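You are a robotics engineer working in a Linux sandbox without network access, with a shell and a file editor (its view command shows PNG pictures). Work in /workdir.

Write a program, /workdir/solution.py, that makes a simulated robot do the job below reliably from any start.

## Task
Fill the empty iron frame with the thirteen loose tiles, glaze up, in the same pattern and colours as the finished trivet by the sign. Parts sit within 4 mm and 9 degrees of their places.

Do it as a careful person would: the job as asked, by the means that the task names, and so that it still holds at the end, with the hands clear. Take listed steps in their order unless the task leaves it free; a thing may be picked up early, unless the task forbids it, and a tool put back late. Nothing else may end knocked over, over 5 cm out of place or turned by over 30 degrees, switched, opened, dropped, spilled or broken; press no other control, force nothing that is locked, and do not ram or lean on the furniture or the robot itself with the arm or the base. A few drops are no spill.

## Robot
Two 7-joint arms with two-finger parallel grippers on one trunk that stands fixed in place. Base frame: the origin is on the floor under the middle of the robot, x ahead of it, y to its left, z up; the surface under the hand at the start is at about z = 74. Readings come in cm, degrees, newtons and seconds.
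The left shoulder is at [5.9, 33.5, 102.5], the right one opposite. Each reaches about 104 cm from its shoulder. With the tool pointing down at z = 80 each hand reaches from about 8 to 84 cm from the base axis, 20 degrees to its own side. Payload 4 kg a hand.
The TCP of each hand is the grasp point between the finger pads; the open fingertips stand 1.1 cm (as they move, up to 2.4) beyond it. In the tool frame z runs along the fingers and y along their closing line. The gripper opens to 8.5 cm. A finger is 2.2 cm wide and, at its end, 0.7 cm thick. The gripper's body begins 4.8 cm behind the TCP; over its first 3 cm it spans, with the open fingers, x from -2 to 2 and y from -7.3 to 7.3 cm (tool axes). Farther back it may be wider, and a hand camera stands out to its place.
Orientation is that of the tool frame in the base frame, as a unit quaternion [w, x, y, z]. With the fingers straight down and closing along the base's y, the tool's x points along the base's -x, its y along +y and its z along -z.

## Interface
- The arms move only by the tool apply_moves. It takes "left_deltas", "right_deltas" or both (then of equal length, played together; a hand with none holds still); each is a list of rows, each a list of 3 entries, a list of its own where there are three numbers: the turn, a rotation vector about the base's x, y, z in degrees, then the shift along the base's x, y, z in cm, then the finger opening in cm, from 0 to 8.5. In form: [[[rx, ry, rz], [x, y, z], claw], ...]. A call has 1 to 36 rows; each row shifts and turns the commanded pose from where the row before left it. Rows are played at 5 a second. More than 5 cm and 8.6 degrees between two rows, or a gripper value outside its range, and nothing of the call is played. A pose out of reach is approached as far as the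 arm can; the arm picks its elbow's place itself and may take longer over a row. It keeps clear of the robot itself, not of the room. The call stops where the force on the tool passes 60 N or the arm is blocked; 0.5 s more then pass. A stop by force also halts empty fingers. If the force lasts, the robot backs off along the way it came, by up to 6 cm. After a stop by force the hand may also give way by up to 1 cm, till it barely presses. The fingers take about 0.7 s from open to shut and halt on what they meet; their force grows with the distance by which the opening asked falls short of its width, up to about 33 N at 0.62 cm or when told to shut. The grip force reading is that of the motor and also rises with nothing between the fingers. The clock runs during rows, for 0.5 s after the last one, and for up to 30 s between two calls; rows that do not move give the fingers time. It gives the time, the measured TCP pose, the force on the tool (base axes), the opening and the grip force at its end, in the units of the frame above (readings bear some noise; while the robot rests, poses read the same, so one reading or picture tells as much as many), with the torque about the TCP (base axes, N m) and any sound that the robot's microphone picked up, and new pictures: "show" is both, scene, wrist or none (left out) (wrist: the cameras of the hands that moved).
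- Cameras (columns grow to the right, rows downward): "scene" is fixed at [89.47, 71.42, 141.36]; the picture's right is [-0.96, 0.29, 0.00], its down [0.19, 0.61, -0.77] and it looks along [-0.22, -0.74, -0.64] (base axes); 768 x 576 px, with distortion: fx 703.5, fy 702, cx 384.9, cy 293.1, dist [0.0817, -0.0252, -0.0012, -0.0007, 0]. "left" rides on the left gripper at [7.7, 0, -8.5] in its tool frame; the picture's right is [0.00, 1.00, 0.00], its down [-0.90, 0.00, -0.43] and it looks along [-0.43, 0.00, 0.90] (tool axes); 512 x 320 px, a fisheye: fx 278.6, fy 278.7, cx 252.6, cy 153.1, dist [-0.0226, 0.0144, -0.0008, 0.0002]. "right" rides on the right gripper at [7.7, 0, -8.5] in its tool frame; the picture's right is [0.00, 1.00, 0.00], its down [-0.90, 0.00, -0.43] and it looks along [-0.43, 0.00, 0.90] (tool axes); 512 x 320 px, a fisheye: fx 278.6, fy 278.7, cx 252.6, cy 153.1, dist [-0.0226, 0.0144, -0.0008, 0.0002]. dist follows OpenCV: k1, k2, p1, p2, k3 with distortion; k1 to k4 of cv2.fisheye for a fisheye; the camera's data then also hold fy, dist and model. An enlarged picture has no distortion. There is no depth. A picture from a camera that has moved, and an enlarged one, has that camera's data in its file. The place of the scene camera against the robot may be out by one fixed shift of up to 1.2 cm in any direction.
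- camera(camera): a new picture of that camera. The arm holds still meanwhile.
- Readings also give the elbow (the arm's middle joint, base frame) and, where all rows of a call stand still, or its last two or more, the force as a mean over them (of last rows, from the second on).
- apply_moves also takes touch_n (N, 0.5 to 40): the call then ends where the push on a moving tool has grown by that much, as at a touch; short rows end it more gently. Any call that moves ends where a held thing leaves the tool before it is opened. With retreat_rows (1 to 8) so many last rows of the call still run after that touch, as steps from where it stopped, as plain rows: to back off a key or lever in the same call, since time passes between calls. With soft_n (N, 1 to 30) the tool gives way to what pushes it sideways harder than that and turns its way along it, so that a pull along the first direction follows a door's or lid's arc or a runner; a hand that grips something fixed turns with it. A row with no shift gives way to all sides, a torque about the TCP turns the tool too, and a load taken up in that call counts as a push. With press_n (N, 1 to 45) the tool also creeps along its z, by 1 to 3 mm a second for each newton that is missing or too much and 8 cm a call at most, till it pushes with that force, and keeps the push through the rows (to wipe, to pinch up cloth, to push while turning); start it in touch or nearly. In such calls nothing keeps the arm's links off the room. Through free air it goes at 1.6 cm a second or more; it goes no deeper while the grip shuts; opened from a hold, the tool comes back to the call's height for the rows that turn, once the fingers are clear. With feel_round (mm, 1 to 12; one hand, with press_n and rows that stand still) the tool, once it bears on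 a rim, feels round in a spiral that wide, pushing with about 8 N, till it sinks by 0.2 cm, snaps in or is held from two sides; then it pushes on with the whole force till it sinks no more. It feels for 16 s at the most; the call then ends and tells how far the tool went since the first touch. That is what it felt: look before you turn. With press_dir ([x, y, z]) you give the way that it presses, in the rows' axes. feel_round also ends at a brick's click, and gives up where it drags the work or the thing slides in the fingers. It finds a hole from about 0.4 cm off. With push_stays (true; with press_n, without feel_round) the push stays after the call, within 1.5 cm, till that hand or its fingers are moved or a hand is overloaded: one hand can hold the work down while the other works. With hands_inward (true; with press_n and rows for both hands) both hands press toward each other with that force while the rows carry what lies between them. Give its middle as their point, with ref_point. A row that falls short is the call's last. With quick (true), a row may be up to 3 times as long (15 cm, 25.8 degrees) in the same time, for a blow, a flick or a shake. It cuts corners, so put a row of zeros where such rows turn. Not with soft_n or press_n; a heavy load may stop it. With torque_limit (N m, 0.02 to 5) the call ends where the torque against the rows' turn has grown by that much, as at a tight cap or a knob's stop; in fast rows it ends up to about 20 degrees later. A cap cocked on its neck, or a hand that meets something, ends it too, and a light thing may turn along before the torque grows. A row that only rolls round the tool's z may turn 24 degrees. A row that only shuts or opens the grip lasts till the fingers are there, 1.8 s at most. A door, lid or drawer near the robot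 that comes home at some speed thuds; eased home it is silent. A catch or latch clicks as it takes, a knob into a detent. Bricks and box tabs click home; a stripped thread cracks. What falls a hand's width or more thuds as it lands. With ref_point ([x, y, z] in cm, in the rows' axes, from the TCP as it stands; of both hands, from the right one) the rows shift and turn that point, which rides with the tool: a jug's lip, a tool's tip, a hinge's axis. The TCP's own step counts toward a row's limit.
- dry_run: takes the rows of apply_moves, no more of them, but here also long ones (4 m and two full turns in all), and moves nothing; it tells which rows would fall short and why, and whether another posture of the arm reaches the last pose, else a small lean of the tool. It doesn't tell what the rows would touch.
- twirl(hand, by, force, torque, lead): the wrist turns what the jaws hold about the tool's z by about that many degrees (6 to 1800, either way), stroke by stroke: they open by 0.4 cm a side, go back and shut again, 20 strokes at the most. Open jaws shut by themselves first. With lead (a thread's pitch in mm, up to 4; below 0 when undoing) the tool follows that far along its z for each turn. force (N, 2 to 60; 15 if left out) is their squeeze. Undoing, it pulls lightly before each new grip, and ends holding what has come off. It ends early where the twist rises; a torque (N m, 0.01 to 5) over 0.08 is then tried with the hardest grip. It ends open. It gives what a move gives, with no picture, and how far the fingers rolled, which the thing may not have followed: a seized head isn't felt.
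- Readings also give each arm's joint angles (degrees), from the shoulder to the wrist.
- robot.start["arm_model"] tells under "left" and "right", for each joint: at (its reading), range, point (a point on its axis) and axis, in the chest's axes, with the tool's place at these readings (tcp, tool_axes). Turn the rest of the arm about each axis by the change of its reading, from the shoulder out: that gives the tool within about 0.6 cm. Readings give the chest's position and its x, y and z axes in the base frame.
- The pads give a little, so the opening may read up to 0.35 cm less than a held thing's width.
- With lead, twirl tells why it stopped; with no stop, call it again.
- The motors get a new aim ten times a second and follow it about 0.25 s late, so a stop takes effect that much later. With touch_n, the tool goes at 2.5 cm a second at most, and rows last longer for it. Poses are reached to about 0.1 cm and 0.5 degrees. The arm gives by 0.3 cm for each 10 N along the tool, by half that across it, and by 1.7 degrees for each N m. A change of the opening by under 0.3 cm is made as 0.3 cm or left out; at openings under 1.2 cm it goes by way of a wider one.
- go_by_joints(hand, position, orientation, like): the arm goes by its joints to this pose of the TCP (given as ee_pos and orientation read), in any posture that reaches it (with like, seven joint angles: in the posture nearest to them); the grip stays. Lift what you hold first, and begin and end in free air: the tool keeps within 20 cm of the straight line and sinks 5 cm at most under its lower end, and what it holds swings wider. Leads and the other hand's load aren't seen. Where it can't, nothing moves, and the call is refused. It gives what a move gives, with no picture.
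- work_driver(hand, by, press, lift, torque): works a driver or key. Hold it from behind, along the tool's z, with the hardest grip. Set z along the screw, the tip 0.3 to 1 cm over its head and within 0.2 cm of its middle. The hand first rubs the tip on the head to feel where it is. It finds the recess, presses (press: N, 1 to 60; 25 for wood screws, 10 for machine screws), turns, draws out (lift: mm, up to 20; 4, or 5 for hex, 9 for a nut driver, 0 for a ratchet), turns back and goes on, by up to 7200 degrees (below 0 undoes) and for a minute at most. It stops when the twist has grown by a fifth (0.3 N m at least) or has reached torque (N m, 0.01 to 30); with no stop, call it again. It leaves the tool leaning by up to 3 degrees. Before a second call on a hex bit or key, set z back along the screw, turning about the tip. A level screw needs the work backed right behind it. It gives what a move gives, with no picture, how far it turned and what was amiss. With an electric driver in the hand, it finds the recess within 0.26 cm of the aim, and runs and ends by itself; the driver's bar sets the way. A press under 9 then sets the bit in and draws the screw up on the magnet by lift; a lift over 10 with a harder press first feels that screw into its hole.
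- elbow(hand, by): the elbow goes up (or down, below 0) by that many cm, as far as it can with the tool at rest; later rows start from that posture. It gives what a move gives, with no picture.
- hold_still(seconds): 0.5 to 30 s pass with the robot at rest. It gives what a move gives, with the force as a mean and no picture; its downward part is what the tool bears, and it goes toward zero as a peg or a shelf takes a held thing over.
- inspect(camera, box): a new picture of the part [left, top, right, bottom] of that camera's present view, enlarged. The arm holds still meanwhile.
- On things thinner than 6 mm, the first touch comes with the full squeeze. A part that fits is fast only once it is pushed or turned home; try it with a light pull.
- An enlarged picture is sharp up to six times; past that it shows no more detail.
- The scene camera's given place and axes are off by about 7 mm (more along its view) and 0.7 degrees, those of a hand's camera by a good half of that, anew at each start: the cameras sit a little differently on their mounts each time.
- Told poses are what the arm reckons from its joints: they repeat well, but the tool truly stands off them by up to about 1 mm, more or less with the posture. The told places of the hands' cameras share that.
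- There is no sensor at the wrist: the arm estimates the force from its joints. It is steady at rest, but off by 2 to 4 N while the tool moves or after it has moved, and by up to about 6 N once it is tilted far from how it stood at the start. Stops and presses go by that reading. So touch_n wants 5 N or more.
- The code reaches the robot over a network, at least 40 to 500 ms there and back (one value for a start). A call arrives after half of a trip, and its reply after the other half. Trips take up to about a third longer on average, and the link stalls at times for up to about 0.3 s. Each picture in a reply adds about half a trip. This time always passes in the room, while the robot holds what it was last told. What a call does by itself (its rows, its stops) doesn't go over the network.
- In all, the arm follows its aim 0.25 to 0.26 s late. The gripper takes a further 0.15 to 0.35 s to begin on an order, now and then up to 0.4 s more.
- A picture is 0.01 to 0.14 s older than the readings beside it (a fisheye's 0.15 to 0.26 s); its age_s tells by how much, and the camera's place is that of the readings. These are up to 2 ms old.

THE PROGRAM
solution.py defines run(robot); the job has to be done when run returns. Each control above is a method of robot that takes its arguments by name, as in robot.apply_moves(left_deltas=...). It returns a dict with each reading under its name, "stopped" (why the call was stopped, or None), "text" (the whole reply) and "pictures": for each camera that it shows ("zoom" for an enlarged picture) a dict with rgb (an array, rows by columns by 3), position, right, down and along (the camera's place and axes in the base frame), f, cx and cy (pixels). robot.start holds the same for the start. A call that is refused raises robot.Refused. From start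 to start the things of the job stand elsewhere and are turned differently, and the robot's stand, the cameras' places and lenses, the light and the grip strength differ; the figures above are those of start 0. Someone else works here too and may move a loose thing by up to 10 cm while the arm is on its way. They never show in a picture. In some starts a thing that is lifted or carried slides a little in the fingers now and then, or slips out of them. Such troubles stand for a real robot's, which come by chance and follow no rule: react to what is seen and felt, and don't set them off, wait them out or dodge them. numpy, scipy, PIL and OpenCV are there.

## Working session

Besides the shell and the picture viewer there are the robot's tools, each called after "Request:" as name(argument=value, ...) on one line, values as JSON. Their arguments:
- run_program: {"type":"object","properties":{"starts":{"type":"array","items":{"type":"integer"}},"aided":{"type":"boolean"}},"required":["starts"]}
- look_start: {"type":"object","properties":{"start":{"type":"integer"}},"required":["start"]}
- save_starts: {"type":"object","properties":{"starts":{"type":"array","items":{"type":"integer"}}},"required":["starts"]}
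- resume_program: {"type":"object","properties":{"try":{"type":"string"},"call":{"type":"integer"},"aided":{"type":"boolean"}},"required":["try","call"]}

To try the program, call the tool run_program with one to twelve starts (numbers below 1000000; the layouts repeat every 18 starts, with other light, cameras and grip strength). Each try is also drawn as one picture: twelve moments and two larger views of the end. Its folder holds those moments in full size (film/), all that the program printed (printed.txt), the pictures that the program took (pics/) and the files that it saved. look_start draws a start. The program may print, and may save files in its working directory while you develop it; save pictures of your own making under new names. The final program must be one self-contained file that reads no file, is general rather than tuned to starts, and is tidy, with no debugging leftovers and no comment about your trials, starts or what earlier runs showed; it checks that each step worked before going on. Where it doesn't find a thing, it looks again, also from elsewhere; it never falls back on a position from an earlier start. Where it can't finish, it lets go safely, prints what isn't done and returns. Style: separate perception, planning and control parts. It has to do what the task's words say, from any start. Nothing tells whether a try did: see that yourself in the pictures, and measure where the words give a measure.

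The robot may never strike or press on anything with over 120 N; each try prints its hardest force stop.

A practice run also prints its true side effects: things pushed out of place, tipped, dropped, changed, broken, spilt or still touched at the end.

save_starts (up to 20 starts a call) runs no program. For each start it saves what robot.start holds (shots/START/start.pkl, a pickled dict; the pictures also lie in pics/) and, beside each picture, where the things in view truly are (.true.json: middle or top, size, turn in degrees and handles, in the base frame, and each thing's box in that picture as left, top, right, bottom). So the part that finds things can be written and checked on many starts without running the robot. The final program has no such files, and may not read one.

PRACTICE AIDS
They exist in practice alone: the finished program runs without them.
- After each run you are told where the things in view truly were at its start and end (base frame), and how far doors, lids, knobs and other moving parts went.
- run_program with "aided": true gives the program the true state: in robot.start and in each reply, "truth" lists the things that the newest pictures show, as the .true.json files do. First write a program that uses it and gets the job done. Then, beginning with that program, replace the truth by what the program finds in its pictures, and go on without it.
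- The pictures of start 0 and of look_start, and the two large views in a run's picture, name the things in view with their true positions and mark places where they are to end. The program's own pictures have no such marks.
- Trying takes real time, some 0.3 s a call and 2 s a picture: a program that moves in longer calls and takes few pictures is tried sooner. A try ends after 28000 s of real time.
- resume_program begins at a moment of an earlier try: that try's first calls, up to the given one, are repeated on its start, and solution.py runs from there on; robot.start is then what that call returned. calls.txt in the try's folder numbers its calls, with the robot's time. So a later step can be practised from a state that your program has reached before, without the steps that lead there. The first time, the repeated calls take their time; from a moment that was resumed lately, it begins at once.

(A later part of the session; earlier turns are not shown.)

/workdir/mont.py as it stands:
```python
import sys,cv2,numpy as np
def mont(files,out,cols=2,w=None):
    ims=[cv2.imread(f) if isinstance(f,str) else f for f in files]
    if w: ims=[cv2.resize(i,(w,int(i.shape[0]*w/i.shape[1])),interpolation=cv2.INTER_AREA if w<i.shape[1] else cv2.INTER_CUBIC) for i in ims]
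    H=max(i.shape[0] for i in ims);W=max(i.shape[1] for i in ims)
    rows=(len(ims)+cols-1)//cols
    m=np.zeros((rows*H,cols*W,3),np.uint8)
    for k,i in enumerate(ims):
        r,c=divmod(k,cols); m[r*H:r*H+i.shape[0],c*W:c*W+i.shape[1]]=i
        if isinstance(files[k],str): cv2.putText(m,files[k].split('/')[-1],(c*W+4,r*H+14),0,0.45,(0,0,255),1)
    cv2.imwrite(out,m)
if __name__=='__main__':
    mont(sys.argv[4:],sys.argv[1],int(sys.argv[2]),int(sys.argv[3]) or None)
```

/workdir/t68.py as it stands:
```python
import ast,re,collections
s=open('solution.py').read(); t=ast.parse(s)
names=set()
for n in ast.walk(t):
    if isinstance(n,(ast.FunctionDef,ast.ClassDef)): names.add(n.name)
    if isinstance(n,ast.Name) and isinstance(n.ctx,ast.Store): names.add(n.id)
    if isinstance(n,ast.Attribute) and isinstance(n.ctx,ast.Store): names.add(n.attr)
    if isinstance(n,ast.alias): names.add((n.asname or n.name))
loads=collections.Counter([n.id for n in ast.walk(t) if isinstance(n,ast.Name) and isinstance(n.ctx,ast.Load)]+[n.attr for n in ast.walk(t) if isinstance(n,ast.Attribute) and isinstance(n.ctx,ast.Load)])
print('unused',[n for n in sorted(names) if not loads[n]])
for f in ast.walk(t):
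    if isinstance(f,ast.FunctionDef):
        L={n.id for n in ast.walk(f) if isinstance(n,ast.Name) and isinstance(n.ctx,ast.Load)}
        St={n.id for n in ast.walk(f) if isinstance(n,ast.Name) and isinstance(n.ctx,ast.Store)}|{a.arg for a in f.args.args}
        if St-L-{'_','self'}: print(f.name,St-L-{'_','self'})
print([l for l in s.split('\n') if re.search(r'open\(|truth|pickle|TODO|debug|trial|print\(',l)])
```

```bash
cd /workdir && for r in 130 131 132 133; do echo == $r; awk '/TESTSKEW/{c=1} c' runs/026_start$r/log.txt | grep -E 'TESTSKEW|STROKE|ASIDE|PRINT|SURVEYED|NO MOVE|feel_to<push' | sed -E 's/frame \(.*\) open/open/; s/J\[[^]]*\]//' | cut -c1-200; done
```

```text
== 130
TESTSKEW [-0.15 -0.51  0.    7.64]
PRINT Setback: a tile has left its place in the frame.
SURVEYED open 8 loose 8 unseen [] odd ['yellow star(64.18 5.70 77.00 yaw 83.9 tilt 0.0)']
MOVE yellow star (64.18 5.70 77.00 yaw 83.9 tilt 0.0) left hlr 16/0/-0 w 5.43 cost 0.1 ASIDE -32/0/-0 (50.00 6.00 75.60 yaw 35.5 tilt 0.0)
SURVEYED open 8 loose 8 unseen [] odd []
TESTSKEW [-0.2   0.68  0.   -2.91]
PRINT Setback: the blue petal does not lie well in its place.
SURVEYED open 8 loose 8 unseen [] odd ['yellow star(63.54 5.31 77.00 yaw 86.1 tilt 0.0)', 'blue petal(66.97 2.25 77.00 yaw -46.3 tilt 0.0)']
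MOVE STROKE yellow star (63.54 5.31 77.00 yaw 86.1 tilt 0.0) right [60.9  7.9 78.8] [61.2  7.2 78.8] tips 76.45
  [278] t=531.3 feel_to<push r [60.8, 7.9, 78.7] err [-0.07, -0.02, -0.08] [-0.1, 0.1, -0.0]  w=0.0 F=[1.3, -1.0, 1.4] 
  [279] t=532.9 feel_to<push r [61.2, 7.2, 78.9] err [0.02, -0.04, 0.06] [-0.1, 0.1, -0.0]  w=0.0 F=[1.1, -1.0, 1.1] 
SURVEYED open 6 loose 6 unseen [] odd []
NO MOVE; askew 0 open 0 loose []
SURVEYED open 0 loose 0 unseen [] odd []
NO MOVE; askew 0 open 0 loose []
PRINT Done: all thirteen tiles are in place.
== 131
TESTSKEW [-0.28 -0.48  0.    5.92]
PRINT Setback: the blue petal does not lie well in its place.
SURVEYED open 9 loose 9 unseen [] odd ['yellow star(69.08 5.10 77.00 yaw 82.2 tilt 0.0)', 'blue petal(65.46 2.36 77.00 yaw -133.5 tilt 0.0)']
MOVE yellow star (69.08 5.10 77.00 yaw 82.2 tilt 0.0) left hlr 15/0/-0 w 5.43 cost 0.5 ASIDE -23/0/-0 (56.00 12.00 75.60 yaw 44.4 tilt 0.0)
SURVEYED open 9 loose 9 unseen [] odd ['blue petal(65.32 2.08 77.00 yaw -134.6 tilt 0.0)']
MOVE STROKE blue petal (65.32 2.08 77.00 yaw -134.6 tilt 0.0) right [65.1  5.3 78.8] [65.4  4.5 78.8] tips 76.45
  [192] t=355.2 feel_to<push r [65.1, 5.4, 78.8] err [-0.0, 0.05, -0.01] [0.0, -0.2, 0.1]  w=0.0 F=[1.5, -1.2, -1.9] 
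  [193] t=356.8 feel_to<push r [65.4, 4.5, 78.8] err [-0.0, 0.01, -0.0] [0.3, 0.6, 0.1]  w=0.0 F=[1.1, -1.3, -0.4] 
SURVEYED open 8 loose 8 unseen [] odd []
TESTSKEW [-0.16  0.66  0.   -8.6 ]
PRINT Setback: the blue petal does not lie well in its place.
SURVEYED open 8 loose 8 unseen [] odd ['yellow star(68.97 4.23 77.00 yaw 91.9 tilt 0.0)', 'blue petal(65.58 7.17 77.00 yaw 131.9 tilt 0.0)']
PRINT Setback: a tile has left its place in the frame.
SURVEYED open 7 loose 7 unseen [] odd ['yellow star(68.92 4.28 77.00 yaw 92.0 tilt 0.0)', 'blue petal(65.52 7.19 77.00 yaw 131.9 tilt 0.0)']
MOVE STROKE blue petal (65.52 7.19 77.00 yaw 131.9 tilt 0.0) left [64.3  4.3 78.8] [64.7  5.1 78.8] tips 76.45
  [313] t=571.6 feel_to<push l [64.3, 4.3, 78.7] err [-0.07, 0.01, -0.05] [0.0, -0.2, -0.1]  w=0.0 F=[1.7, -1.2, 0.2] 
  [314] t=573.1 feel_to<push l [64.7, 5.1, 78.8] err [0.04, -0.04, 0.05] [-0.2, 0.2, 0.2]  w=0.0 F=[1.6, 0.5, 0.0] 
SURVEYED open 6 loose 6 unseen [] odd ['yellow star(68.89 4.23 77.00 yaw 91.9 tilt 0.0)']
NO MOVE; askew 1 open 0 loose []
SURVEYED open 0 loose 0 unseen [] odd []
NO MOVE; askew 0 open 0 loose []
PRINT Done: all thirteen tiles are in place.
== 132
TESTSKEW [-0.27  0.45  0.   -2.92]
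PRINT Setback: the blue petal does not lie well in its place.
SURVEYED open 7 loose 7 unseen [] odd ['blue petal(61.29 8.73 77.00 yaw 137.1 tilt 0.0)']
MOVE STROKE blue petal (61.29 8.73 77.00 yaw 137.1 tilt 0.0) left [60.5  5.6 78.8] [60.7  6.4 78.8] tips 76.45
  [205] t=427.7 feel_to<push l [60.5, 5.6, 78.9] err [0.04, -0.02, 0.03] [0.1, 0.0, -0.2]  w=0.0 F=[-0.4, -0.8, 2.8] 
  [206] t=429.4 feel_to<push l [60.7, 6.4, 78.8] err [0.0, -0.02, -0.01] [0.1, 0.0, 0.3]  w=0.0 F=[-0.9, -0.7, 1.6] 
SURVEYED open 6 loose 6 unseen [] odd []
NO MOVE; askew 0 open 0 loose []
SURVEYED open 0 loose 0 unseen [] odd []
NO MOVE; askew 0 open 0 loose []
PRINT Done: all thirteen tiles are in place.
== 133
TESTSKEW [-0.28 -0.5   0.    4.08]
PRINT Setback: the blue petal does not lie well in its place.
SURVEYED open 5 loose 5 unseen [] odd []
TESTSKEW [-0.21  0.46  0.   -5.79]
PRINT Setback: a tile has left its place in the frame.
SURVEYED open 4 loose 4 unseen [] odd []
PRINT Setback: a tile has left its place in the frame.
SURVEYED open 5 loose 5 unseen [] odd ['blue petal(69.39 3.90 77.00 yaw -44.5 tilt 0.0)']
MOVE STROKE blue petal (69.39 3.90 77.00 yaw -44.5 tilt 0.0) left [70.2  6.9 78.8] [70.   6.4 78.8] tips 76.45
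  [257] t=526.9 feel_to<push l [70.2, 7.0, 78.9] err [0.01, 0.02, 0.07] [0.1, 0.1, 0.0]  w=0.0 F=[-0.1, 0.3, -0.1] 
  [258] t=528.5 feel_to<push l [70.1, 6.4, 78.8] err [0.03, -0.02, -0.0] [0.1, 0.1, 0.0]  w=0.0 F=[-0.9, 0.1, -1.1] 
SURVEYED open 4 loose 4 unseen [] odd []
NO MOVE; askew 0 open 0 loose []
SURVEYED open 0 loose 0 unseen [] odd []
NO MOVE; askew 0 open 0 loose []
PRINT Done: all thirteen tiles are in place.
```

```bash
cd /workdir && cat build.sh && ./build.sh final && python3 t68.py; awk 'length>120' solution.py; wc solution.py; diff tmp/solution_run024.py solution.py
```

```text
#!/bin/bash
# ./build.sh final | ./build.sh [rounds] [test drops]
cd /workdir
if [ "$1" = final ]; then cat src/[a-e]_*.py > solution.py; else cat src/[a-e]_*.py > solution.py; sed "s/ROUNDS_/${1:-8}/; s/DROPS_/${2:-0}/; s/TUMBLE_/${3:-0}/; s/ASKEW_/${5:-0}/g; s/int('STROKE_')/${4:-0}/" rec.py >> solution.py; fi
python3 -m py_compile solution.py && python3 -m pyflakes solution.py 2>/dev/null | head
unused ['_', '__str__']
['        print(f"Setback: {setback}.")', '            print("Not done: no tile is in place.")', '            print(f"Not done. Not in place: {\', \'.join(missing)}.")', '            print("Done: all thirteen tiles are in place.")']
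 1772 10529 90908 solution.py
548a549
>     shoves: int = 0
809a811
> SHOVE_DEPTH, MAX_SHOVES = 0.55, 3
1128a1131,1150
>     def push_home(self, tile, slot):
>         """A short stroke that seats a tile, against the side which stands farthest out of its slot; or None."""
>         shape, relief = tile.shape, Relief(self.scene, tile)
>         goal = alike(shape, self.scene.frame @ slot.place, tile.pose)
>         points, normals = transform(goal, shape.upper_marks), shape.mark_normals @ goal[:3, :3].T
>         excess = ((transform(tile.pose, shape.upper_marks) - points) * normals).sum(axis=1)
>         marks = [mark for mark in np.argsort(-excess) if excess[mark] > 0.2 and slot.shoves < MAX_SHOVES]
>         for mark, twist, reach in itertools.product(marks, range(0, 360, 45), self.reaches.values()):
>             tool = rigid(tool_rotation(bearing_of(normals[mark]) + twist, 0), points[mark])
>             path = [shifted(raised(tool, fingertip_depth(0.0) - SHOVE_DEPTH), distance * normals[mark])
>                     for distance in np.arange(0.7, 3.0, 0.05)]
>             end, start = (next((pose for pose in path if not hand_meets(pose, 0.0, skin)), path[-1])
>                           for skin in (transform(goal, shape.skin), transform(tile.pose, shape.skin)))
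>             start = shifted(start, 0.25 * normals[mark])
>             if (np.isfinite(reach.strain(start)) and not hand_meets(start, 0.2, transform(tile.pose, shape.skin))
>                     and all(relief.headroom(pose, 0.0, 0.0) > CLEARANCE for pose in (start, end))):
>                 slot.shoves += 1
>                 return Stroke(tile, reach.side, start, shifted(end, -0.05 * normals[mark]))
>         return None
> 
1131c1153
<         A tile that is all but seated and can't be gripped stays, as its neighbours will wedge it over."""
---
>         An all but seated tile that allows neither stays, as its neighbours will wedge it over."""
1136a1159,1161
>                 stroke = self.push_home(tile, slot)
>                 if stroke:
>                     return stroke
```

Request:
run_program(starts=[4002,4003,4004,4005,4006,4007,4008,4009,4010,4011,4012,4013], aided=false)

```text
start 4002: the program ran to its end; ended at 532 s after 266 calls; force stops 0; side effects: none; picture: runs/027_start4002/film.png
truly, at the start (base frame, cm): empty iron frame middle [64.8, 6.2, 75.1], turned -87.0 degrees; star tile middle [76.7, -7.0, 74.8], turned 23.0 degrees; green petal tile middle [49.2, 9.6, 74.8], turned 28.0 degrees; green petal tile middle [66.1, -20.1, 74.8], turned 33.0 degrees; green petal tile middle [82.0, 23.5, 74.8], turned -180.0 degrees; green petal tile middle [52.9, -9.8, 74.8], turned 138.0 degrees; blue petal tile middle [66.7, -10.7, 74.8], turned 64.0 degrees; blue petal tile middle [63.1, 30.3, 74.8], turned -25.0 degrees; blue petal tile middle [53.2, -19.2, 74.8], turned 120.0 degrees; blue petal tile middle [64.2, 21.5, 74.8], turned 61.0 degrees; corner tile middle [66.6, 40.6, 74.8], turned 105.0 degrees; corner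 tile middle [58.0, -29.4, 74.8], turned 180.0 degrees; corner tile middle [83.2, 14.6, 74.8], turned 17.0 degrees; corner tile middle [78.9, -22.5, 74.8], turned 131.0 degrees
truly, at the end (base frame, cm): empty iron frame middle [64.8, 6.2, 75.1], turned -87.0 degrees; star tile middle [64.9, 6.2, 76.2], turned 3.0 degrees; green petal tile middle [69.5, 6.4, 76.2], turned 2.0 degrees; green petal tile middle [65.1, 1.5, 76.2], turned -86.0 degrees; green petal tile middle [60.4, 5.8, 76.2], turned -176.0 degrees; green petal tile middle [64.7, 10.7, 76.2], turned 93.0 degrees; blue petal tile middle [61.4, 9.2, 76.2], turned 138.0 degrees; blue petal tile middle [68.2, 3.2, 76.2], turned -42.0 degrees; blue petal tile middle [61.7, 2.7, 76.2], turned -132.0 degrees; blue petal tile middle [67.9, 9.5, 76.2], turned 48.0 degrees; corner tile middle [68.2, 9.8, 76.2], turned 3.0 degrees; corner tile middle [61.5, 2.4, 76.2], turned -177.0 degrees; corner tile middle [68.6, 2.9, 76.2], turned -87.0 degrees; corner tile middle [61.1, 9.5, 76.2], turned 92.0 degrees
Done: all thirteen tiles are in place.

start 4003: the program ran to its end; ended at 472 s after 285 calls; force stops 0; side effects: none; picture: runs/027_start4003/film.png
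truly, at the start (base frame, cm): empty iron frame middle [65.9, 6.6, 75.1], turned -88.0 degrees; star tile middle [81.3, -10.5, 74.8], turned 24.0 degrees; green petal tile middle [49.3, 6.7, 74.8], turned 15.0 degrees; green petal tile middle [66.7, -16.7, 74.8], turned 18.0 degrees; green petal tile middle [76.1, 27.7, 74.8], turned 173.0 degrees; green petal tile middle [54.6, -8.4, 74.8], turned 157.0 degrees; blue petal tile middle [69.5, -9.7, 74.8], turned 74.0 degrees; blue petal tile middle [61.1, 22.6, 74.8], turned -82.0 degrees; blue petal tile middle [55.5, -19.4, 74.8], turned 107.0 degrees; blue petal tile middle [69.0, 20.8, 74.8], turned 54.0 degrees; corner tile middle [62.7, 36.6, 74.8], turned 87.0 degrees; corner tile middle [60.0, -28.3, 74.8], turned 158.0 degrees; corner tile middle [78.5, 13.0, 74.8], turned 24.0 degrees; corner tile middle [79.6, -24.4, 74.8], turned 107.0 degrees
truly, at the end (base frame, cm): empty iron frame middle [65.9, 6.6, 75.1], turned -88.0 degrees; star tile middle [66.0, 6.6, 76.2], turned 1.0 degrees; green petal tile middle [66.2, 2.1, 76.2], turned -86.0 degrees; green petal tile middle [70.6, 6.8, 76.2], turned 1.0 degrees; green petal tile middle [66.0, 11.1, 76.2], turned 90.0 degrees; green petal tile middle [61.6, 6.5, 76.2], turned -179.0 degrees; blue petal tile middle [62.7, 9.8, 76.2], turned 140.0 degrees; blue petal tile middle [69.4, 3.5, 76.2], turned -45.0 degrees; blue petal tile middle [62.8, 3.3, 76.2], turned -135.0 degrees; blue petal tile middle [69.2, 9.9, 76.2], turned 46.0 degrees; corner tile middle [69.5, 10.3, 76.2], turned 2.0 degrees; corner tile middle [62.5, 3.0, 76.2], turned -179.0 degrees; corner tile middle [69.7, 3.1, 76.2], turned -88.0 degrees; corner tile middle [62.3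, 10.1, 76.2], turned 91.0 degrees
Setback: the blue petal does not lie as it did.
Done: all thirteen tiles are in place.

start 4004: the program ran to its end; ended at 465 s after 270 calls; force stops 0; side effects: none; picture: runs/027_start4004/film.png
truly, at the start (base frame, cm): empty iron frame middle [65.8, 5.0, 75.1], turned -93.0 degrees; star tile middle [82.2, -6.2, 74.8], turned 49.0 degrees; green petal tile middle [54.1, 19.6, 74.8], turned 41.0 degrees; green petal tile middle [66.8, -22.7, 74.8], turned 58.0 degrees; green petal tile middle [82.6, 24.7, 74.8], turned 171.0 degrees; green petal tile middle [48.9, -5.4, 74.8], turned 117.0 degrees; blue petal tile middle [70.5, -10.4, 74.8], turned 82.0 degrees; blue petal tile middle [70.0, 26.4, 74.8], turned -11.0 degrees; blue petal tile middle [54.9, -17.1, 74.8], turned 117.0 degrees; blue petal tile middle [67.9, 18.2, 74.8], turned 61.0 degrees; corner tile middle [51.7, 37.3, 74.8], turned 78.0 degrees; corner tile middle [56.7, -27.2, 74.8], turned -162.0 degrees; corner tile middle [78.0, 17.1, 74.8], turned -4.0 degrees; corner tile middle [77.6, -20.1, 74.8], turned 110.0 degrees
truly, at the end (base frame, cm): empty iron frame middle [65.8, 5.0, 75.1], turned -93.0 degrees; star tile middle [65.8, 5.1, 76.2], turned 41.0 degrees; green petal tile middle [70.3, 4.9, 76.2], turned -1.0 degrees; green petal tile middle [65.3, 0.4, 76.2], turned -93.0 degrees; green petal tile middle [61.1, 5.3, 76.2], turned 177.0 degrees; green petal tile middle [66.0, 9.6, 76.2], turned 86.0 degrees; blue petal tile middle [62.7, 8.4, 76.2], turned 135.0 degrees; blue petal tile middle [68.9, 1.7, 76.2], turned -47.0 degrees; blue petal tile middle [62.3, 2.1, 76.2], turned -139.0 degrees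; blue petal tile middle [69.1, 8.1, 76.2], turned 44.0 degrees; corner tile middle [62.4, 8.7, 76.2], turned 87.0 degrees; corner tile middle [69.2, 1.2, 76.2], turned -92.0 degrees; corner tile middle [69.4, 8.4, 76.2], turned -3.0 degrees; corner tile middle [62.0, 1.6, 76.2], turned 176.0 degrees
Setback: the green petal slipped out of the fingers.
Done: all thirteen tiles are in place.

start 4005: the program ran to its end; ended at 612 s after 335 calls; force stops 0; side effects: none; picture: runs/027_start4005/film.png
truly, at the start (base frame, cm): empty iron frame middle [69.9, 4.3, 75.1], turned -91.0 degrees; star tile middle [77.6, -8.6, 74.8], turned 42.0 degrees; green petal tile middle [52.9, 10.5, 74.8], turned 34.0 degrees; green petal tile middle [67.4, -19.1, 74.8], turned 8.0 degrees; green petal tile middle [76.0, 27.0, 74.8], turned 165.0 degrees; green petal tile middle [57.4, -8.1, 74.8], turned 87.0 degrees; blue petal tile middle [68.4, -11.1, 74.8], turned 48.0 degrees; blue petal tile middle [61.1, 21.9, 74.8], turned -22.0 degrees; blue petal tile middle [46.7, -5.1, 74.8], turned 73.0 degrees; blue petal tile middle [69.1, 16.9, 74.8], turned 73.0 degrees; corner tile middle [53.7, 37.5, 74.8], turned 48.0 degrees; corner tile middle [52.7, -28.2, 74.8], turned -176.0 degrees; corner tile middle [85.2, 16.1, 74.8], turned -3.0 degrees; corner tile middle [68.5, -27.9, 74.8], turned 124.0 degrees
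truly, at the end (base frame, cm): empty iron frame middle [69.9, 4.3, 75.1], turned -91.0 degrees; star tile middle [69.9, 4.2, 76.2], turned 43.0 degrees; green petal tile middle [69.9, -0.4, 76.2], turned -92.0 degrees; green petal tile middle [74.5, 4.2, 76.2], turned -1.0 degrees; green petal tile middle [70.0, 8.7, 76.2], turned 87.0 degrees; green petal tile middle [65.3, 4.4, 76.2], turned 180.0 degrees; blue petal tile middle [73.3, 7.4, 76.2], turned 43.0 degrees; blue petal tile middle [73.1, 0.9, 76.2], turned -46.0 degrees; blue petal tile middle [66.5, 1.0, 76.2], turned -138.0 degrees; blue petal tile middle [66.7, 7.5, 76.2], turned 134.0 degrees; corner tile middle [66.4, 7.9, 76.2], turned 87.0 degrees; corner tile middle [73.4, 0.7, 76.2], turned -91.0 degrees; corner tile middle [73.5, 7.7, 76.2], turned -1.0 degrees; corner tile middle [66.3, 0.7, 76.2], turned 178.0 degrees
Setback: the left arm was stopped: stopped in row 6 (left hand): the held thing left the tool; the commanded pose is now the measured one.
Setback: the left arm was stopped: stopped in row 13 (left hand): the held thing left the tool; the commanded pose is now the measured one.
Done: all thirteen tiles are in place.

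start 4006: the program ran to its end; ended at 530 s after 301 calls; force stops 0; side effects: none; picture: runs/027_start4006/film.png
truly, at the start (base frame, cm): empty iron frame middle [64.9, 6.3, 75.1], turned -89.0 degrees; star tile middle [78.2, -13.4, 74.8], turned 24.0 degrees; green petal tile middle [53.8, 19.1, 74.8], turned 20.0 degrees; green petal tile middle [66.6, -22.9, 74.8], turned 27.0 degrees; green petal tile middle [78.0, 29.9, 74.8], turned 178.0 degrees; green petal tile middle [49.5, -5.5, 74.8], turned 149.0 degrees; blue petal tile middle [63.5, -9.8, 74.8], turned 90.0 degrees; blue petal tile middle [71.0, 28.8, 74.8], turned -63.0 degrees; blue petal tile middle [51.4, -14.4, 74.8], turned 79.0 degrees; blue petal tile middle [67.1, 19.8, 74.8], turned 52.0 degrees; corner tile middle [54.8, 28.7, 74.8], turned 121.0 degrees; corner tile middle [56.8, -29.7, 74.8], turned -168.0 degrees; corner tile middle [81.5, 15.5, 74.8], turned 0.0 degrees; corner tile middle [93.9, -11.7, 74.8], turned 153.0 degrees
truly, at the end (base frame, cm): empty iron frame middle [64.9, 6.3, 75.1], turned -89.0 degrees; star tile middle [64.9, 6.2, 76.2], turned 46.0 degrees; green petal tile middle [69.5, 6.2, 76.2], turned 0.0 degrees; green petal tile middle [64.9, 1.6, 76.2], turned -89.0 degrees; green petal tile middle [64.8, 10.9, 76.2], turned 88.0 degrees; green petal tile middle [60.3, 6.2, 76.2], turned -179.0 degrees; blue petal tile middle [61.8, 2.9, 76.2], turned -135.0 degrees; blue petal tile middle [68.1, 3.0, 76.2], turned -46.0 degrees; blue petal tile middle [61.6, 9.5, 76.2], turned 135.0 degrees; blue petal tile middle [68.1, 9.6, 76.2], turned 49.0 degrees; corner tile middle [61.3, 9.8, 76.2], turned 90.0 degrees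; corner tile middle [61.5, 2.6, 76.2], turned -179.0 degrees; corner tile middle [68.5, 9.9, 76.2], turned 1.0 degrees; corner tile middle [68.5, 2.8, 76.2], turned -89.0 degrees
Setback: the blue petal does not lie as it did.
Done: all thirteen tiles are in place.

start 4007: the program ran to its end; ended at 596 s after 319 calls; force stops 0; side effects: none; picture: runs/027_start4007/film.png
truly, at the start (base frame, cm): empty iron frame middle [63.3, 3.9, 75.1], turned -81.0 degrees; star tile middle [79.3, -13.7, 74.8], turned 10.0 degrees; green petal tile middle [55.0, 17.5, 74.8], turned 29.0 degrees; green petal tile middle [71.6, -18.4, 74.8], turned -12.0 degrees; green petal tile middle [76.1, 27.4, 74.8], turned -153.0 degrees; green petal tile middle [59.2, -10.9, 74.8], turned 127.0 degrees; blue petal tile middle [69.4, -10.4, 74.8], turned 50.0 degrees; blue petal tile middle [66.5, 32.2, 74.8], turned -34.0 degrees; blue petal tile middle [46.8, -5.7, 74.8], turned 74.0 degrees; blue petal tile middle [64.1, 19.4, 74.8], turned 73.0 degrees; corner tile middle [56.9, 33.8, 74.8], turned 64.0 degrees; corner tile middle [58.7, -26.2, 74.8], turned -177.0 degrees; corner tile middle [78.1, 16.8, 74.8], turned 23.0 degrees; corner tile middle [94.5, -15.1, 74.8], turned 120.0 degrees
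truly, at the end (base frame, cm): empty iron frame middle [63.3, 3.9, 75.1], turned -81.0 degrees; star tile middle [63.3, 4.0, 76.2], turned 10.0 degrees; green petal tile middle [67.8, 4.6, 76.2], turned 10.0 degrees; green petal tile middle [64.1, -0.5, 76.2], turned -79.0 degrees; green petal tile middle [58.6, 3.1, 76.2], turned -170.0 degrees; green petal tile middle [62.5, 8.5, 76.2], turned 99.0 degrees; blue petal tile middle [67.1, 1.2, 76.2], turned -38.0 degrees; blue petal tile middle [60.6, 0.3, 76.2], turned -124.0 degrees; blue petal tile middle [59.7, 6.6, 76.2], turned 142.0 degrees; blue petal tile middle [65.9, 7.7, 76.2], turned 55.0 degrees; corner tile middle [59.2, 6.8, 76.2], turned 99.0 degrees; corner tile middle [60.3, -0.1, 76.2], turned -170.0 degrees; corner tile middle [66.2, 8.0, 76.2], turned 10.0 degrees; corner tile middle [67.4, 0.9, 76.2], turned -81.0 degrees
Setback: the right arm was stopped: stopped in row 6 (right hand): the held thing left the tool; the commanded pose is now the measured one.
Done: all thirteen tiles are in place.

start 4008: the program ran to its end; ended at 558 s after 300 calls; force stops 0; side effects: none; picture: runs/027_start4008/film.png
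truly, at the start (base frame, cm): empty iron frame middle [64.7, 5.3, 75.1], turned -88.0 degrees; star tile middle [83.1, -2.5, 74.8], turned 40.0 degrees; green petal tile middle [51.2, 11.9, 74.8], turned 14.0 degrees; green petal tile middle [68.4, -20.9, 74.8], turned 44.0 degrees; green petal tile middle [77.3, 26.8, 74.8], turned 147.0 degrees; green petal tile middle [51.9, -7.1, 74.8], turned 81.0 degrees; blue petal tile middle [63.2, -9.0, 74.8], turned 87.0 degrees; blue petal tile middle [60.8, 25.6, 74.8], turned -68.0 degrees; blue petal tile middle [52.1, -15.8, 74.8], turned 76.0 degrees; blue petal tile middle [63.8, 18.2, 74.8], turned 71.0 degrees; corner tile middle [54.6, 37.6, 74.8], turned 76.0 degrees; corner tile middle [65.5, -30.7, 74.8], turned -164.0 degrees; corner tile middle [80.8, 16.1, 74.8], turned 51.0 degrees; corner tile middle [78.7, -22.8, 74.8], turned 103.0 degrees
truly, at the end (base frame, cm): empty iron frame middle [64.7, 5.3, 75.1], turned -88.0 degrees; star tile middle [64.7, 5.3, 76.2], turned 1.0 degrees; green petal tile middle [69.2, 5.4, 76.2], turned 1.0 degrees; green petal tile middle [64.7, 0.8, 76.2], turned -88.0 degrees; green petal tile middle [64.6, 9.8, 76.2], turned 94.0 degrees; green petal tile middle [60.1, 5.1, 76.2], turned -177.0 degrees; blue petal tile middle [61.5, 1.9, 76.2], turned -133.0 degrees; blue petal tile middle [68.0, 2.0, 76.2], turned -43.0 degrees; blue petal tile middle [61.3, 8.5, 76.2], turned 137.0 degrees; blue petal tile middle [67.9, 8.6, 76.2], turned 47.0 degrees; corner tile middle [68.2, 8.9, 76.2], turned 2.0 degrees; corner tile middle [61.3, 1.7, 76.2], turned -177.0 degrees; corner tile middle [68.4, 1.8, 76.2], turned -88.0 degrees; corner tile middle [61.1,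 8.7, 76.2], turned 92.0 degrees
Setback: the yellow star does not lie as it did.
Done: all thirteen tiles are in place.

start 4009: the program ran to its end; ended at 513 s after 287 calls; force stops 0; side effects: none; picture: runs/027_start4009/film.png
truly, at the start (base frame, cm): empty iron frame middle [65.3, 5.9, 75.1], turned -88.0 degrees; star tile middle [80.3, -10.0, 74.8], turned 54.0 degrees; green petal tile middle [57.4, 22.9, 74.8], turned 11.0 degrees; green petal tile middle [72.9, -21.6, 74.8], turned 34.0 degrees; green petal tile middle [75.6, 20.7, 74.8], turned 174.0 degrees; green petal tile middle [58.1, -6.9, 74.8], turned 132.0 degrees; blue petal tile middle [65.5, -10.5, 74.8], turned 89.0 degrees; blue petal tile middle [70.0, 27.6, 74.8], turned -26.0 degrees; blue petal tile middle [45.9, -12.7, 74.8], turned 87.0 degrees; blue petal tile middle [67.4, 18.7, 74.8], turned 86.0 degrees; corner tile middle [58.2, 39.3, 74.8], turned 87.0 degrees; corner tile middle [62.2, -28.3, 74.8], turned 169.0 degrees; corner tile middle [81.6, 8.6, 74.8], turned 2.0 degrees; corner tile middle [82.5, -22.0, 74.8], turned 118.0 degrees
truly, at the end (base frame, cm): empty iron frame middle [65.3, 5.9, 75.1], turned -88.0 degrees; star tile middle [65.3, 5.8, 76.2], turned 46.0 degrees; green petal tile middle [65.5, 1.4, 76.2], turned -90.0 degrees; green petal tile middle [69.8, 5.9, 76.2], turned 3.0 degrees; green petal tile middle [60.7, 5.6, 76.2], turned -175.0 degrees; green petal tile middle [65.2, 10.3, 76.2], turned 92.0 degrees; blue petal tile middle [62.1, 2.4, 76.2], turned -133.0 degrees; blue petal tile middle [68.6, 2.7, 76.2], turned -43.0 degrees; blue petal tile middle [62.0, 9.0, 76.2], turned 136.0 degrees;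 blue petal tile middle [68.5, 9.1, 76.2], turned 48.0 degrees; corner tile middle [68.8, 9.4, 76.2], turned 2.0 degrees; corner tile middle [61.9, 2.2, 76.2], turned -178.0 degrees; corner tile middle [68.9, 2.4, 76.2], turned -88.0 degrees; corner tile middle [61.5, 9.2, 76.2], turned 91.0 degrees
Setback: the blue petal does not lie as it did.
Done: all thirteen tiles are in place.

start 4010: the program ran to its end; ended at 491 s after 291 calls; force stops 0; side effects: none; picture: runs/027_start4010/film.png
truly, at the start (base frame, cm): empty iron frame middle [67.6, 3.6, 75.1], turned -87.0 degrees; star tile middle [79.5, -11.5, 74.8], turned 16.0 degrees; green petal tile middle [49.9, 6.1, 74.8], turned 21.0 degrees; green petal tile middle [70.7, -20.0, 74.8], turned 2.0 degrees; green petal tile middle [78.1, 23.6, 74.8], turned 167.0 degrees; green petal tile middle [53.9, -11.0, 74.8], turned 88.0 degrees; blue petal tile middle [66.1, -12.5, 74.8], turned 105.0 degrees; blue petal tile middle [57.1, 26.6, 74.8], turned -35.0 degrees; blue petal tile middle [55.8, -19.6, 74.8], turned 117.0 degrees; blue petal tile middle [65.3, 16.3, 74.8], turned 56.0 degrees; corner tile middle [61.5, 37.4, 74.8], turned 73.0 degrees; corner tile middle [66.7, -28.8, 74.8], turned -148.0 degrees; corner tile middle [81.3, 14.9, 74.8], turned 39.0 degrees; corner tile middle [88.9, -20.4, 74.8], turned 128.0 degrees
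truly, at the end (base frame, cm): empty iron frame middle [67.6, 3.6, 75.1], turned -87.0 degrees; star tile middle [67.6, 3.6, 76.2], turned 2.0 degrees; green petal tile middle [72.3, 3.8, 76.2], turned 5.0 degrees; green petal tile middle [67.6, -1.0, 76.2], turned -86.0 degrees; green petal tile middle [63.1, 3.4, 76.2], turned -176.0 degrees; green petal tile middle [67.4, 8.1, 76.2], turned 90.0 degrees; blue petal tile middle [70.7, 7.0, 76.2], turned 50.0 degrees; blue petal tile middle [70.9, 0.6, 76.2], turned -44.0 degrees; blue petal tile middle [64.4, 0.3, 76.2], turned -130.0 degrees; blue petal tile middle [64.3, 6.7, 76.2], turned 136.0 degrees; corner tile middle [63.8, 7.0, 76.2], turned 93.0 degrees; corner tile middle [64.1, -0.2, 76.2], turned -177.0 degrees; corner tile middle [71.0, 7.3, 76.2], turned 3.0 degrees; corner tile middle [71.2, 0.2, 76.2], turned -88.0 degrees
Done: all thirteen tiles are in place.

start 4011: the program ran to its end; ended at 575 s after 288 calls; force stops 0; side effects: none; picture: runs/027_start4011/film.png
truly, at the start (base frame, cm): empty iron frame middle [68.4, 4.7, 75.1], turned -89.0 degrees; star tile middle [80.8, 3.0, 74.8], turned 15.0 degrees; green petal tile middle [48.0, 11.7, 74.8], turned 41.0 degrees; green petal tile middle [69.0, -17.6, 74.8], turned 57.0 degrees; green petal tile middle [77.8, 26.1, 74.8], turned 172.0 degrees; green petal tile middle [56.5, 2.2, 74.8], turned 106.0 degrees; blue petal tile middle [56.2, -9.2, 74.8], turned 82.0 degrees; blue petal tile middle [69.7, 29.9, 74.8], turned -35.0 degrees; blue petal tile middle [63.3, -10.1, 74.8], turned 108.0 degrees; blue petal tile middle [61.4, 22.0, 74.8], turned 88.0 degrees; corner tile middle [57.9,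 34.8, 74.8], turned 60.0 degrees; corner tile middle [68.5, -28.3, 74.8], turned -164.0 degrees; corner tile middle [77.5, 18.0, 74.8], turned -2.0 degrees; corner tile middle [89.0, -13.3, 74.8], turned 90.0 degrees
truly, at the end (base frame, cm): empty iron frame middle [68.4, 4.7, 75.1], turned -89.0 degrees; star tile middle [68.4, 4.8, 76.2], turned 0.0 degrees; green petal tile middle [68.3, 0.2, 76.2], turned -88.0 degrees; green petal tile middle [72.9, 4.7, 76.2], turned -3.0 degrees; green petal tile middle [63.9, 4.8, 76.2], turned 179.0 degrees; green petal tile middle [68.3, 9.3, 76.2], turned 91.0 degrees; blue petal tile middle [65.2, 7.9, 76.2], turned 135.0 degrees; blue petal tile middle [71.8, 1.5, 76.2], turned -44.0 degrees; blue petal tile middle [65.2, 1.4, 76.2], turned -133.0 degrees; blue petal tile middle [71.6, 8.1, 76.2], turned 45.0 degrees; corner tile middle [64.7, 8.2, 76.2], turned 90.0 degrees; corner tile middle [64.9, 1.2, 76.2], turned -179.0 degrees; corner tile middle [71.9, 8.3, 76.2], turned 0.0 degrees; corner tile middle [72.0, 1.3, 76.2], turned -89.0 degrees
Done: all thirteen tiles are in place.

start 4012: the program ran to its end; ended at 775 s after 392 calls; force stops 0; side effects: none; picture: runs/027_start4012/film.png
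truly, at the start (base frame, cm): empty iron frame middle [67.3, 3.8, 75.1], turned -86.0 degrees; star tile middle [76.8, -9.8, 74.8], turned 37.0 degrees; green petal tile middle [58.4, 18.6, 74.8], turned 16.0 degrees; green petal tile middle [75.4, -17.7, 74.8], turned 29.0 degrees; green petal tile middle [78.4, 25.6, 74.8], turned 147.0 degrees; green petal tile middle [50.1, 3.9, 74.8], turned 103.0 degrees; blue petal tile middle [64.3, -11.6, 74.8], turned 72.0 degrees; blue petal tile middle [60.6, 31.0, 74.8], turned -61.0 degrees; blue petal tile middle [56.0, -18.7, 74.8], turned 100.0 degrees; blue petal tile middle [67.2, 23.2, 74.8], turned 59.0 degrees; corner tile middle [78.0, 37.9, 74.8], turned 71.0 degrees; corner tile middle [66.9, -28.8, 74.8], turned 169.0 degrees; corner tile middle [82.6, 10.9, 74.8], turned 50.0 degrees; corner tile middle [88.7, -20.8, 74.8], turned 141.0 degrees
truly, at the end (base frame, cm): empty iron frame middle [67.3, 3.8, 75.1], turned -86.0 degrees; star tile middle [67.3, 3.8, 76.2], turned 49.0 degrees; green petal tile middle [67.7, -0.9, 76.2], turned -86.0 degrees; green petal tile middle [71.8, 4.2, 76.2], turned 6.0 degrees; green petal tile middle [67.0, 8.2, 76.2], turned 93.0 degrees; green petal tile middle [62.8, 3.5, 76.2], turned -174.0 degrees; blue petal tile middle [63.9, 6.8, 76.2], turned 138.0 degrees; blue petal tile middle [64.4, 0.4, 76.2], turned -131.0 degrees; blue petal tile middle [70.9, 0.8, 76.2], turned -40.0 degrees; blue petal tile middle [70.3, 7.2, 76.2], turned 51.0 degrees; corner tile middle [70.5, 7.7, 76.2], turned 4.0 degrees; corner tile middle [64.1, -0.1, 76.2], turned -176.0 degrees; corner tile middle [63.4, 7.1, 76.2], turned 94.0 degrees; corner tile middle [71.2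, 0.6, 76.2], turned -86.0 degrees
Setback: the right arm was stopped: stopped in row 15 (right hand): the held thing left the tool; the commanded pose is now the measured one.
Done: all thirteen tiles are in place.

start 4013: the program ran to its end; ended at 460 s after 268 calls; force stops 0; side effects: none; picture: runs/027_start4013/film.png
truly, at the start (base frame, cm): empty iron frame middle [63.3, 5.5, 75.1], turned -89.0 degrees; star tile middle [76.3, -4.9, 74.8], turned 31.0 degrees; green petal tile middle [59.9, 19.4, 74.8], turned 19.0 degrees; green petal tile middle [74.8, -17.5, 74.8], turned 16.0 degrees; green petal tile middle [76.6, 30.1, 74.8], turned -175.0 degrees; green petal tile middle [51.1, -7.4, 74.8], turned 129.0 degrees; blue petal tile middle [60.7, -10.7, 74.8], turned 77.0 degrees; blue petal tile middle [77.7, 23.3, 74.8], turned -68.0 degrees; blue petal tile middle [53.3, -15.0, 74.8], turned 65.0 degrees; blue petal tile middle [69.8, 21.8, 74.8], turned 71.0 degrees; corner tile middle [55.9, 36.7, 74.8], turned 90.0 degrees; corner tile middle [69.7, -28.6, 74.8], turned -146.0 degrees; corner tile middle [77.9, 6.6, 74.8], turned -3.0 degrees; corner tile middle [83.8, -21.7, 74.8], turned 153.0 degrees
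truly, at the end (base frame, cm): empty iron frame middle [63.3, 5.5, 75.1], turned -89.0 degrees; star tile middle [63.3, 5.5, 76.2], turned 46.0 degrees; green petal tile middle [63.5, 0.8, 76.2], turned -89.0 degrees; green petal tile middle [68.0, 5.7, 76.2], turned 2.0 degrees; green petal tile middle [58.8, 5.4, 76.2], turned -178.0 degrees; green petal tile middle [63.3, 10.2, 76.2], turned 92.0 degrees; blue petal tile middle [60.2, 2.3, 76.2], turned -132.0 degrees; blue petal tile middle [66.6, 2.4, 76.2], turned -47.0 degrees; blue petal tile middle [60.0, 8.6, 76.2], turned 136.0 degrees; blue petal tile middle [66.4, 8.9, 76.2], turned 47.0 degrees; corner tile middle [59.7, 9.0, 76.2], turned 92.0 degrees; corner tile middle [60.0, 1.9, 76.2], turned -178.0 degrees; corner tile middle [66.7, 9.2, 76.2], turned 2.0 degrees; corner tile middle [67.0, 2.0, 76.2], turned -89.0 degrees
Done: all thirteen tiles are in place.
```

```bash
cd /workdir && cp solution.py tmp/solution_run027.py && cat chk.py && cat > tmp/end27.txt <<'EOF'
4002 64.8 6.2 -87; 64.9 6.2 3; 69.5 6.4 2; 65.1 1.5 -86; 60.4 5.8 -176; 64.7 10.7 93; 61.4 9.2 138; 68.2 3.2 -42; 61.7 2.7 -132; 67.9 9.5 48; 68.2 9.8 3; 61.5 2.4 -177; 68.6 2.9 -87; 61.1 9.5 92
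4003 65.9 6.6 -88; 66.0 6.6 1; 66.2 2.1 -86; 70.6 6.8 1; 66.0 11.1 90; 61.6 6.5 -179; 62.7 9.8 140; 69.4 3.5 -45; 62.8 3.3 -135; 69.2 9.9 46; 69.5 10.3 2; 62.5 3.0 -179; 69.7 3.1 -88; 62.3 10.1 91
4004 65.8 5.0 -93; 65.8 5.1 41; 70.3 4.9 -1; 65.3 0.4 -93; 61.1 5.3 177; 66.0 9.6 86; 62.7 8.4 135; 68.9 1.7 -47; 62.3 2.1 -139; 69.1 8.1 44; 62.4 8.7 87; 69.2 1.2 -92; 69.4 8.4 -3; 62.0 1.6 176
4005 69.9 4.3 -91; 69.9 4.2 43; 69.9 -0.4 -92; 74.5 4.2 -1; 70.0 8.7 87; 65.3 4.4 180; 73.3 7.4 43; 73.1 0.9 -46; 66.5 1.0 -138; 66.7 7.5 134; 66.4 7.9 87; 73.4 0.7 -91; 73.5 7.7 -1; 66.3 0.7 178
4006 64.9 6.3 -89; 64.9 6.2 46; 69.5 6.2 0; 64.9 1.6 -89; 64.8 10.9 88; 60.3 6.2 -179; 61.8 2.9 -135; 68.1 3.0 -46; 61.6 9.5 135; 68.1 9.6 49; 61.3 9.8 90; 61.5 2.6 -179; 68.5 9.9 1; 68.5 2.8 -89
4007 63.3 3.9 -81; 63.3 4.0 10; 67.8 4.6 10; 64.1 -0.5 -79; 58.6 3.1 -170; 62.5 8.5 99; 67.1 1.2 -38; 60.6 0.3 -124; 59.7 6.6 142; 65.9 7.7 55; 59.2 6.8 99; 60.3 -0.1 -170; 66.2 8.0 10; 67.4 0.9 -81
4008 64.7 5.3 -88; 64.7 5.3 1; 69.2 5.4 1; 64.7 0.8 -88; 64.6 9.8 94; 60.1 5.1 -177; 61.5 1.9 -133; 68.0 2.0 -43; 61.3 8.5 137; 67.9 8.6 47; 68.2 8.9 2; 61.3 1.7 -177; 68.4 1.8 -88; 61.1 8.7 92
4009 65.3 5.9 -88; 65.3 5.8 46; 65.5 1.4 -90; 69.8 5.9 3; 60.7 5.6 -175; 65.2 10.3 92; 62.1 2.4 -133; 68.6 2.7 -43; 62.0 9.0 136; 68.5 9.1 48; 68.8 9.4 2; 61.9 2.2 -178; 68.9 2.4 -88; 61.5 9.2 91
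4010 67.6 3.6 -87; 67.6 3.6 2; 72.3 3.8 5; 67.6 -1.0 -86; 63.1 3.4 -176; 67.4 8.1 90; 70.7 7.0 50; 70.9 0.6 -44; 64.4 0.3 -130; 64.3 6.7 136; 63.8 7.0 93; 64.1 -0.2 -177; 71.0 7.3 3; 71.2 0.2 -88
4011 68.4 4.7 -89; 68.4 4.8 0; 68.3 0.2 -88; 72.9 4.7 -3; 63.9 4.8 179; 68.3 9.3 91; 65.2 7.9 135; 71.8 1.5 -44; 65.2 1.4 -133; 71.6 8.1 45; 64.7 8.2 90; 64.9 1.2 -179; 71.9 8.3 0; 72.0 1.3 -89
4012 67.3 3.8 -86; 67.3 3.8 49; 67.7 -0.9 -86; 71.8 4.2 6; 67.0 8.2 93; 62.8 3.5 -174; 63.9 6.8 138; 64.4 0.4 -131; 70.9 0.8 -40; 70.3 7.2 51; 70.5 7.7 4; 64.1 -0.1 -176; 63.4 7.1 94; 71.2 0.6 -86
4013 63.3 5.5 -89; 63.3 5.5 46; 63.5 0.8 -89; 68.0 5.7 2; 58.8 5.4 -178; 63.3 10.2 92; 60.2 2.3 -132; 66.6 2.4 -47; 60.0 8.6 136; 66.4 8.9 47; 59.7 9.0 92; 60.0 1.9 -178; 66.7 9.2 2; 67.0 2.0 -89
EOF
python3 chk.py tmp/end27.txt; python3 ends.py 027; for d in runs/027_*; do echo $d; cat $d/printed.txt; done; cat ends.py
```

```text
import sys,numpy as np
# per line: start; frame x y yaw; star; 4 green; 4 blue; 4 corner
def wrap(a,p): return (a+p/2)%p-p/2
for line in open(sys.argv[1]):
    v=[float(x) for x in line.replace(';',' ').split()]
    if not v: continue
    st,v=int(v[0]),np.array(v[1:]).reshape(14,3); f=v[0]; d=[];a=[];used=set()
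    for i,t in enumerate(v[1:]):
        if i==0: c=[(np.hypot(*(t[:2]-f[:2])),abs(wrap(t[2]-f[2],45)),'s')]
        else:
            r,off,yo=(4.58,0,0) if i<5 else (4.58,45,0) if i<9 else (5.03,45,-45)
            c=[]
            for k in range(4):
                b=f[2]+off+90*k; p=f[:2]+r*np.array([np.cos(np.radians(b)),np.sin(np.radians(b))])
                c.append((np.hypot(*(t[:2]-p)),abs(wrap(t[2]-b-yo,360)),(r,off,k)))
        e=min(c,key=lambda e:e[0]); d.append(e[0]); a.append(e[1]); used.add(e[2])
    print(st,'slots',len(used),'max %.1f mm (tile %d)  max %.0f deg (tile %d)'%(10*max(d),np.argmax(d),max(a),np.argmax(a)))
4002 slots 13 max 2.4 mm (tile 3)  max 1 deg (tile 1)
4003 slots 13 max 2.8 mm (tile 4)  max 3 deg (tile 5)
4004 slots 13 max 2.6 mm (tile 2)  max 3 deg (tile 5)
4005 slots 13 max 1.8 mm (tile 3)  max 2 deg (tile 3)
4006 slots 13 max 1.8 mm (tile 1)  max 3 deg (tile 3)
4007 slots 13 max 2.0 mm (tile 3)  max 2 deg (tile 2)
4008 slots 13 max 1.8 mm (tile 6)  max 2 deg (tile 3)
4009 slots 13 max 1.9 mm (tile 9)  max 3 deg (tile 3)
4010 slots 13 max 2.4 mm (tile 2)  max 3 deg (tile 4)
4011 slots 13 max 2.0 mm (tile 1)  max 4 deg (tile 2)
4012 slots 13 max 1.7 mm (tile 3)  max 2 deg (tile 2)
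4013 slots 13 max 1.9 mm (tile 10)  max 3 deg (tile 6)
runs/027_start4002
Done: all thirteen tiles are in place.
runs/027_start4003
Setback: the blue petal does not lie as it did.
Done: all thirteen tiles are in place.
runs/027_start4004
Setback: the green petal slipped out of the fingers.
Done: all thirteen tiles are in place.
runs/027_start4005
Setback: the left arm was stopped: stopped in row 6 (left hand): the held thing left the tool; the commanded pose is now the measured one.
Setback: the left arm was stopped: stopped in row 13 (left hand): the held thing left the tool; the commanded pose is now the measured one.
Done: all thirteen tiles are in place.
runs/027_start4006
Setback: the blue petal does not lie as it did.
Done: all thirteen tiles are in place.
runs/027_start4007
Setback: the right arm was stopped: stopped in row 6 (right hand): the held thing left the tool; the commanded pose is now the measured one.
Done: all thirteen tiles are in place.
runs/027_start4008
Setback: the yellow star does not lie as it did.
Done: all thirteen tiles are in place.
runs/027_start4009
Setback: the blue petal does not lie as it did.
Done: all thirteen tiles are in place.
runs/027_start4010
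Done: all thirteen tiles are in place.
runs/027_start4011
Done: all thirteen tiles are in place.
runs/027_start4012
Setback: the right arm was stopped: stopped in row 15 (right hand): the held thing left the tool; the commanded pose is now the measured one.
Done: all thirteen tiles are in place.
runs/027_start4013
Done: all thirteen tiles are in place.
import glob,cv2,sys,numpy as np
from mont import mont
ims=[]
for d in sorted(glob.glob(f'runs/{sys.argv[1]}_start*')):
    im=cv2.imread(sorted(glob.glob(d+'/film/*.png'))[-1]); h,w=im.shape[:2]
    c=cv2.resize(im[int(.42*h):int(.74*h),int(.1*w):int(.7*w)],(460,184),interpolation=cv2.INTER_CUBIC)
    cv2.putText(c,d.split('start')[1],(4,16),0,.55,(0,0,255),2); ims.append(c)
mont(ims,'tmp/m.png',3)
```

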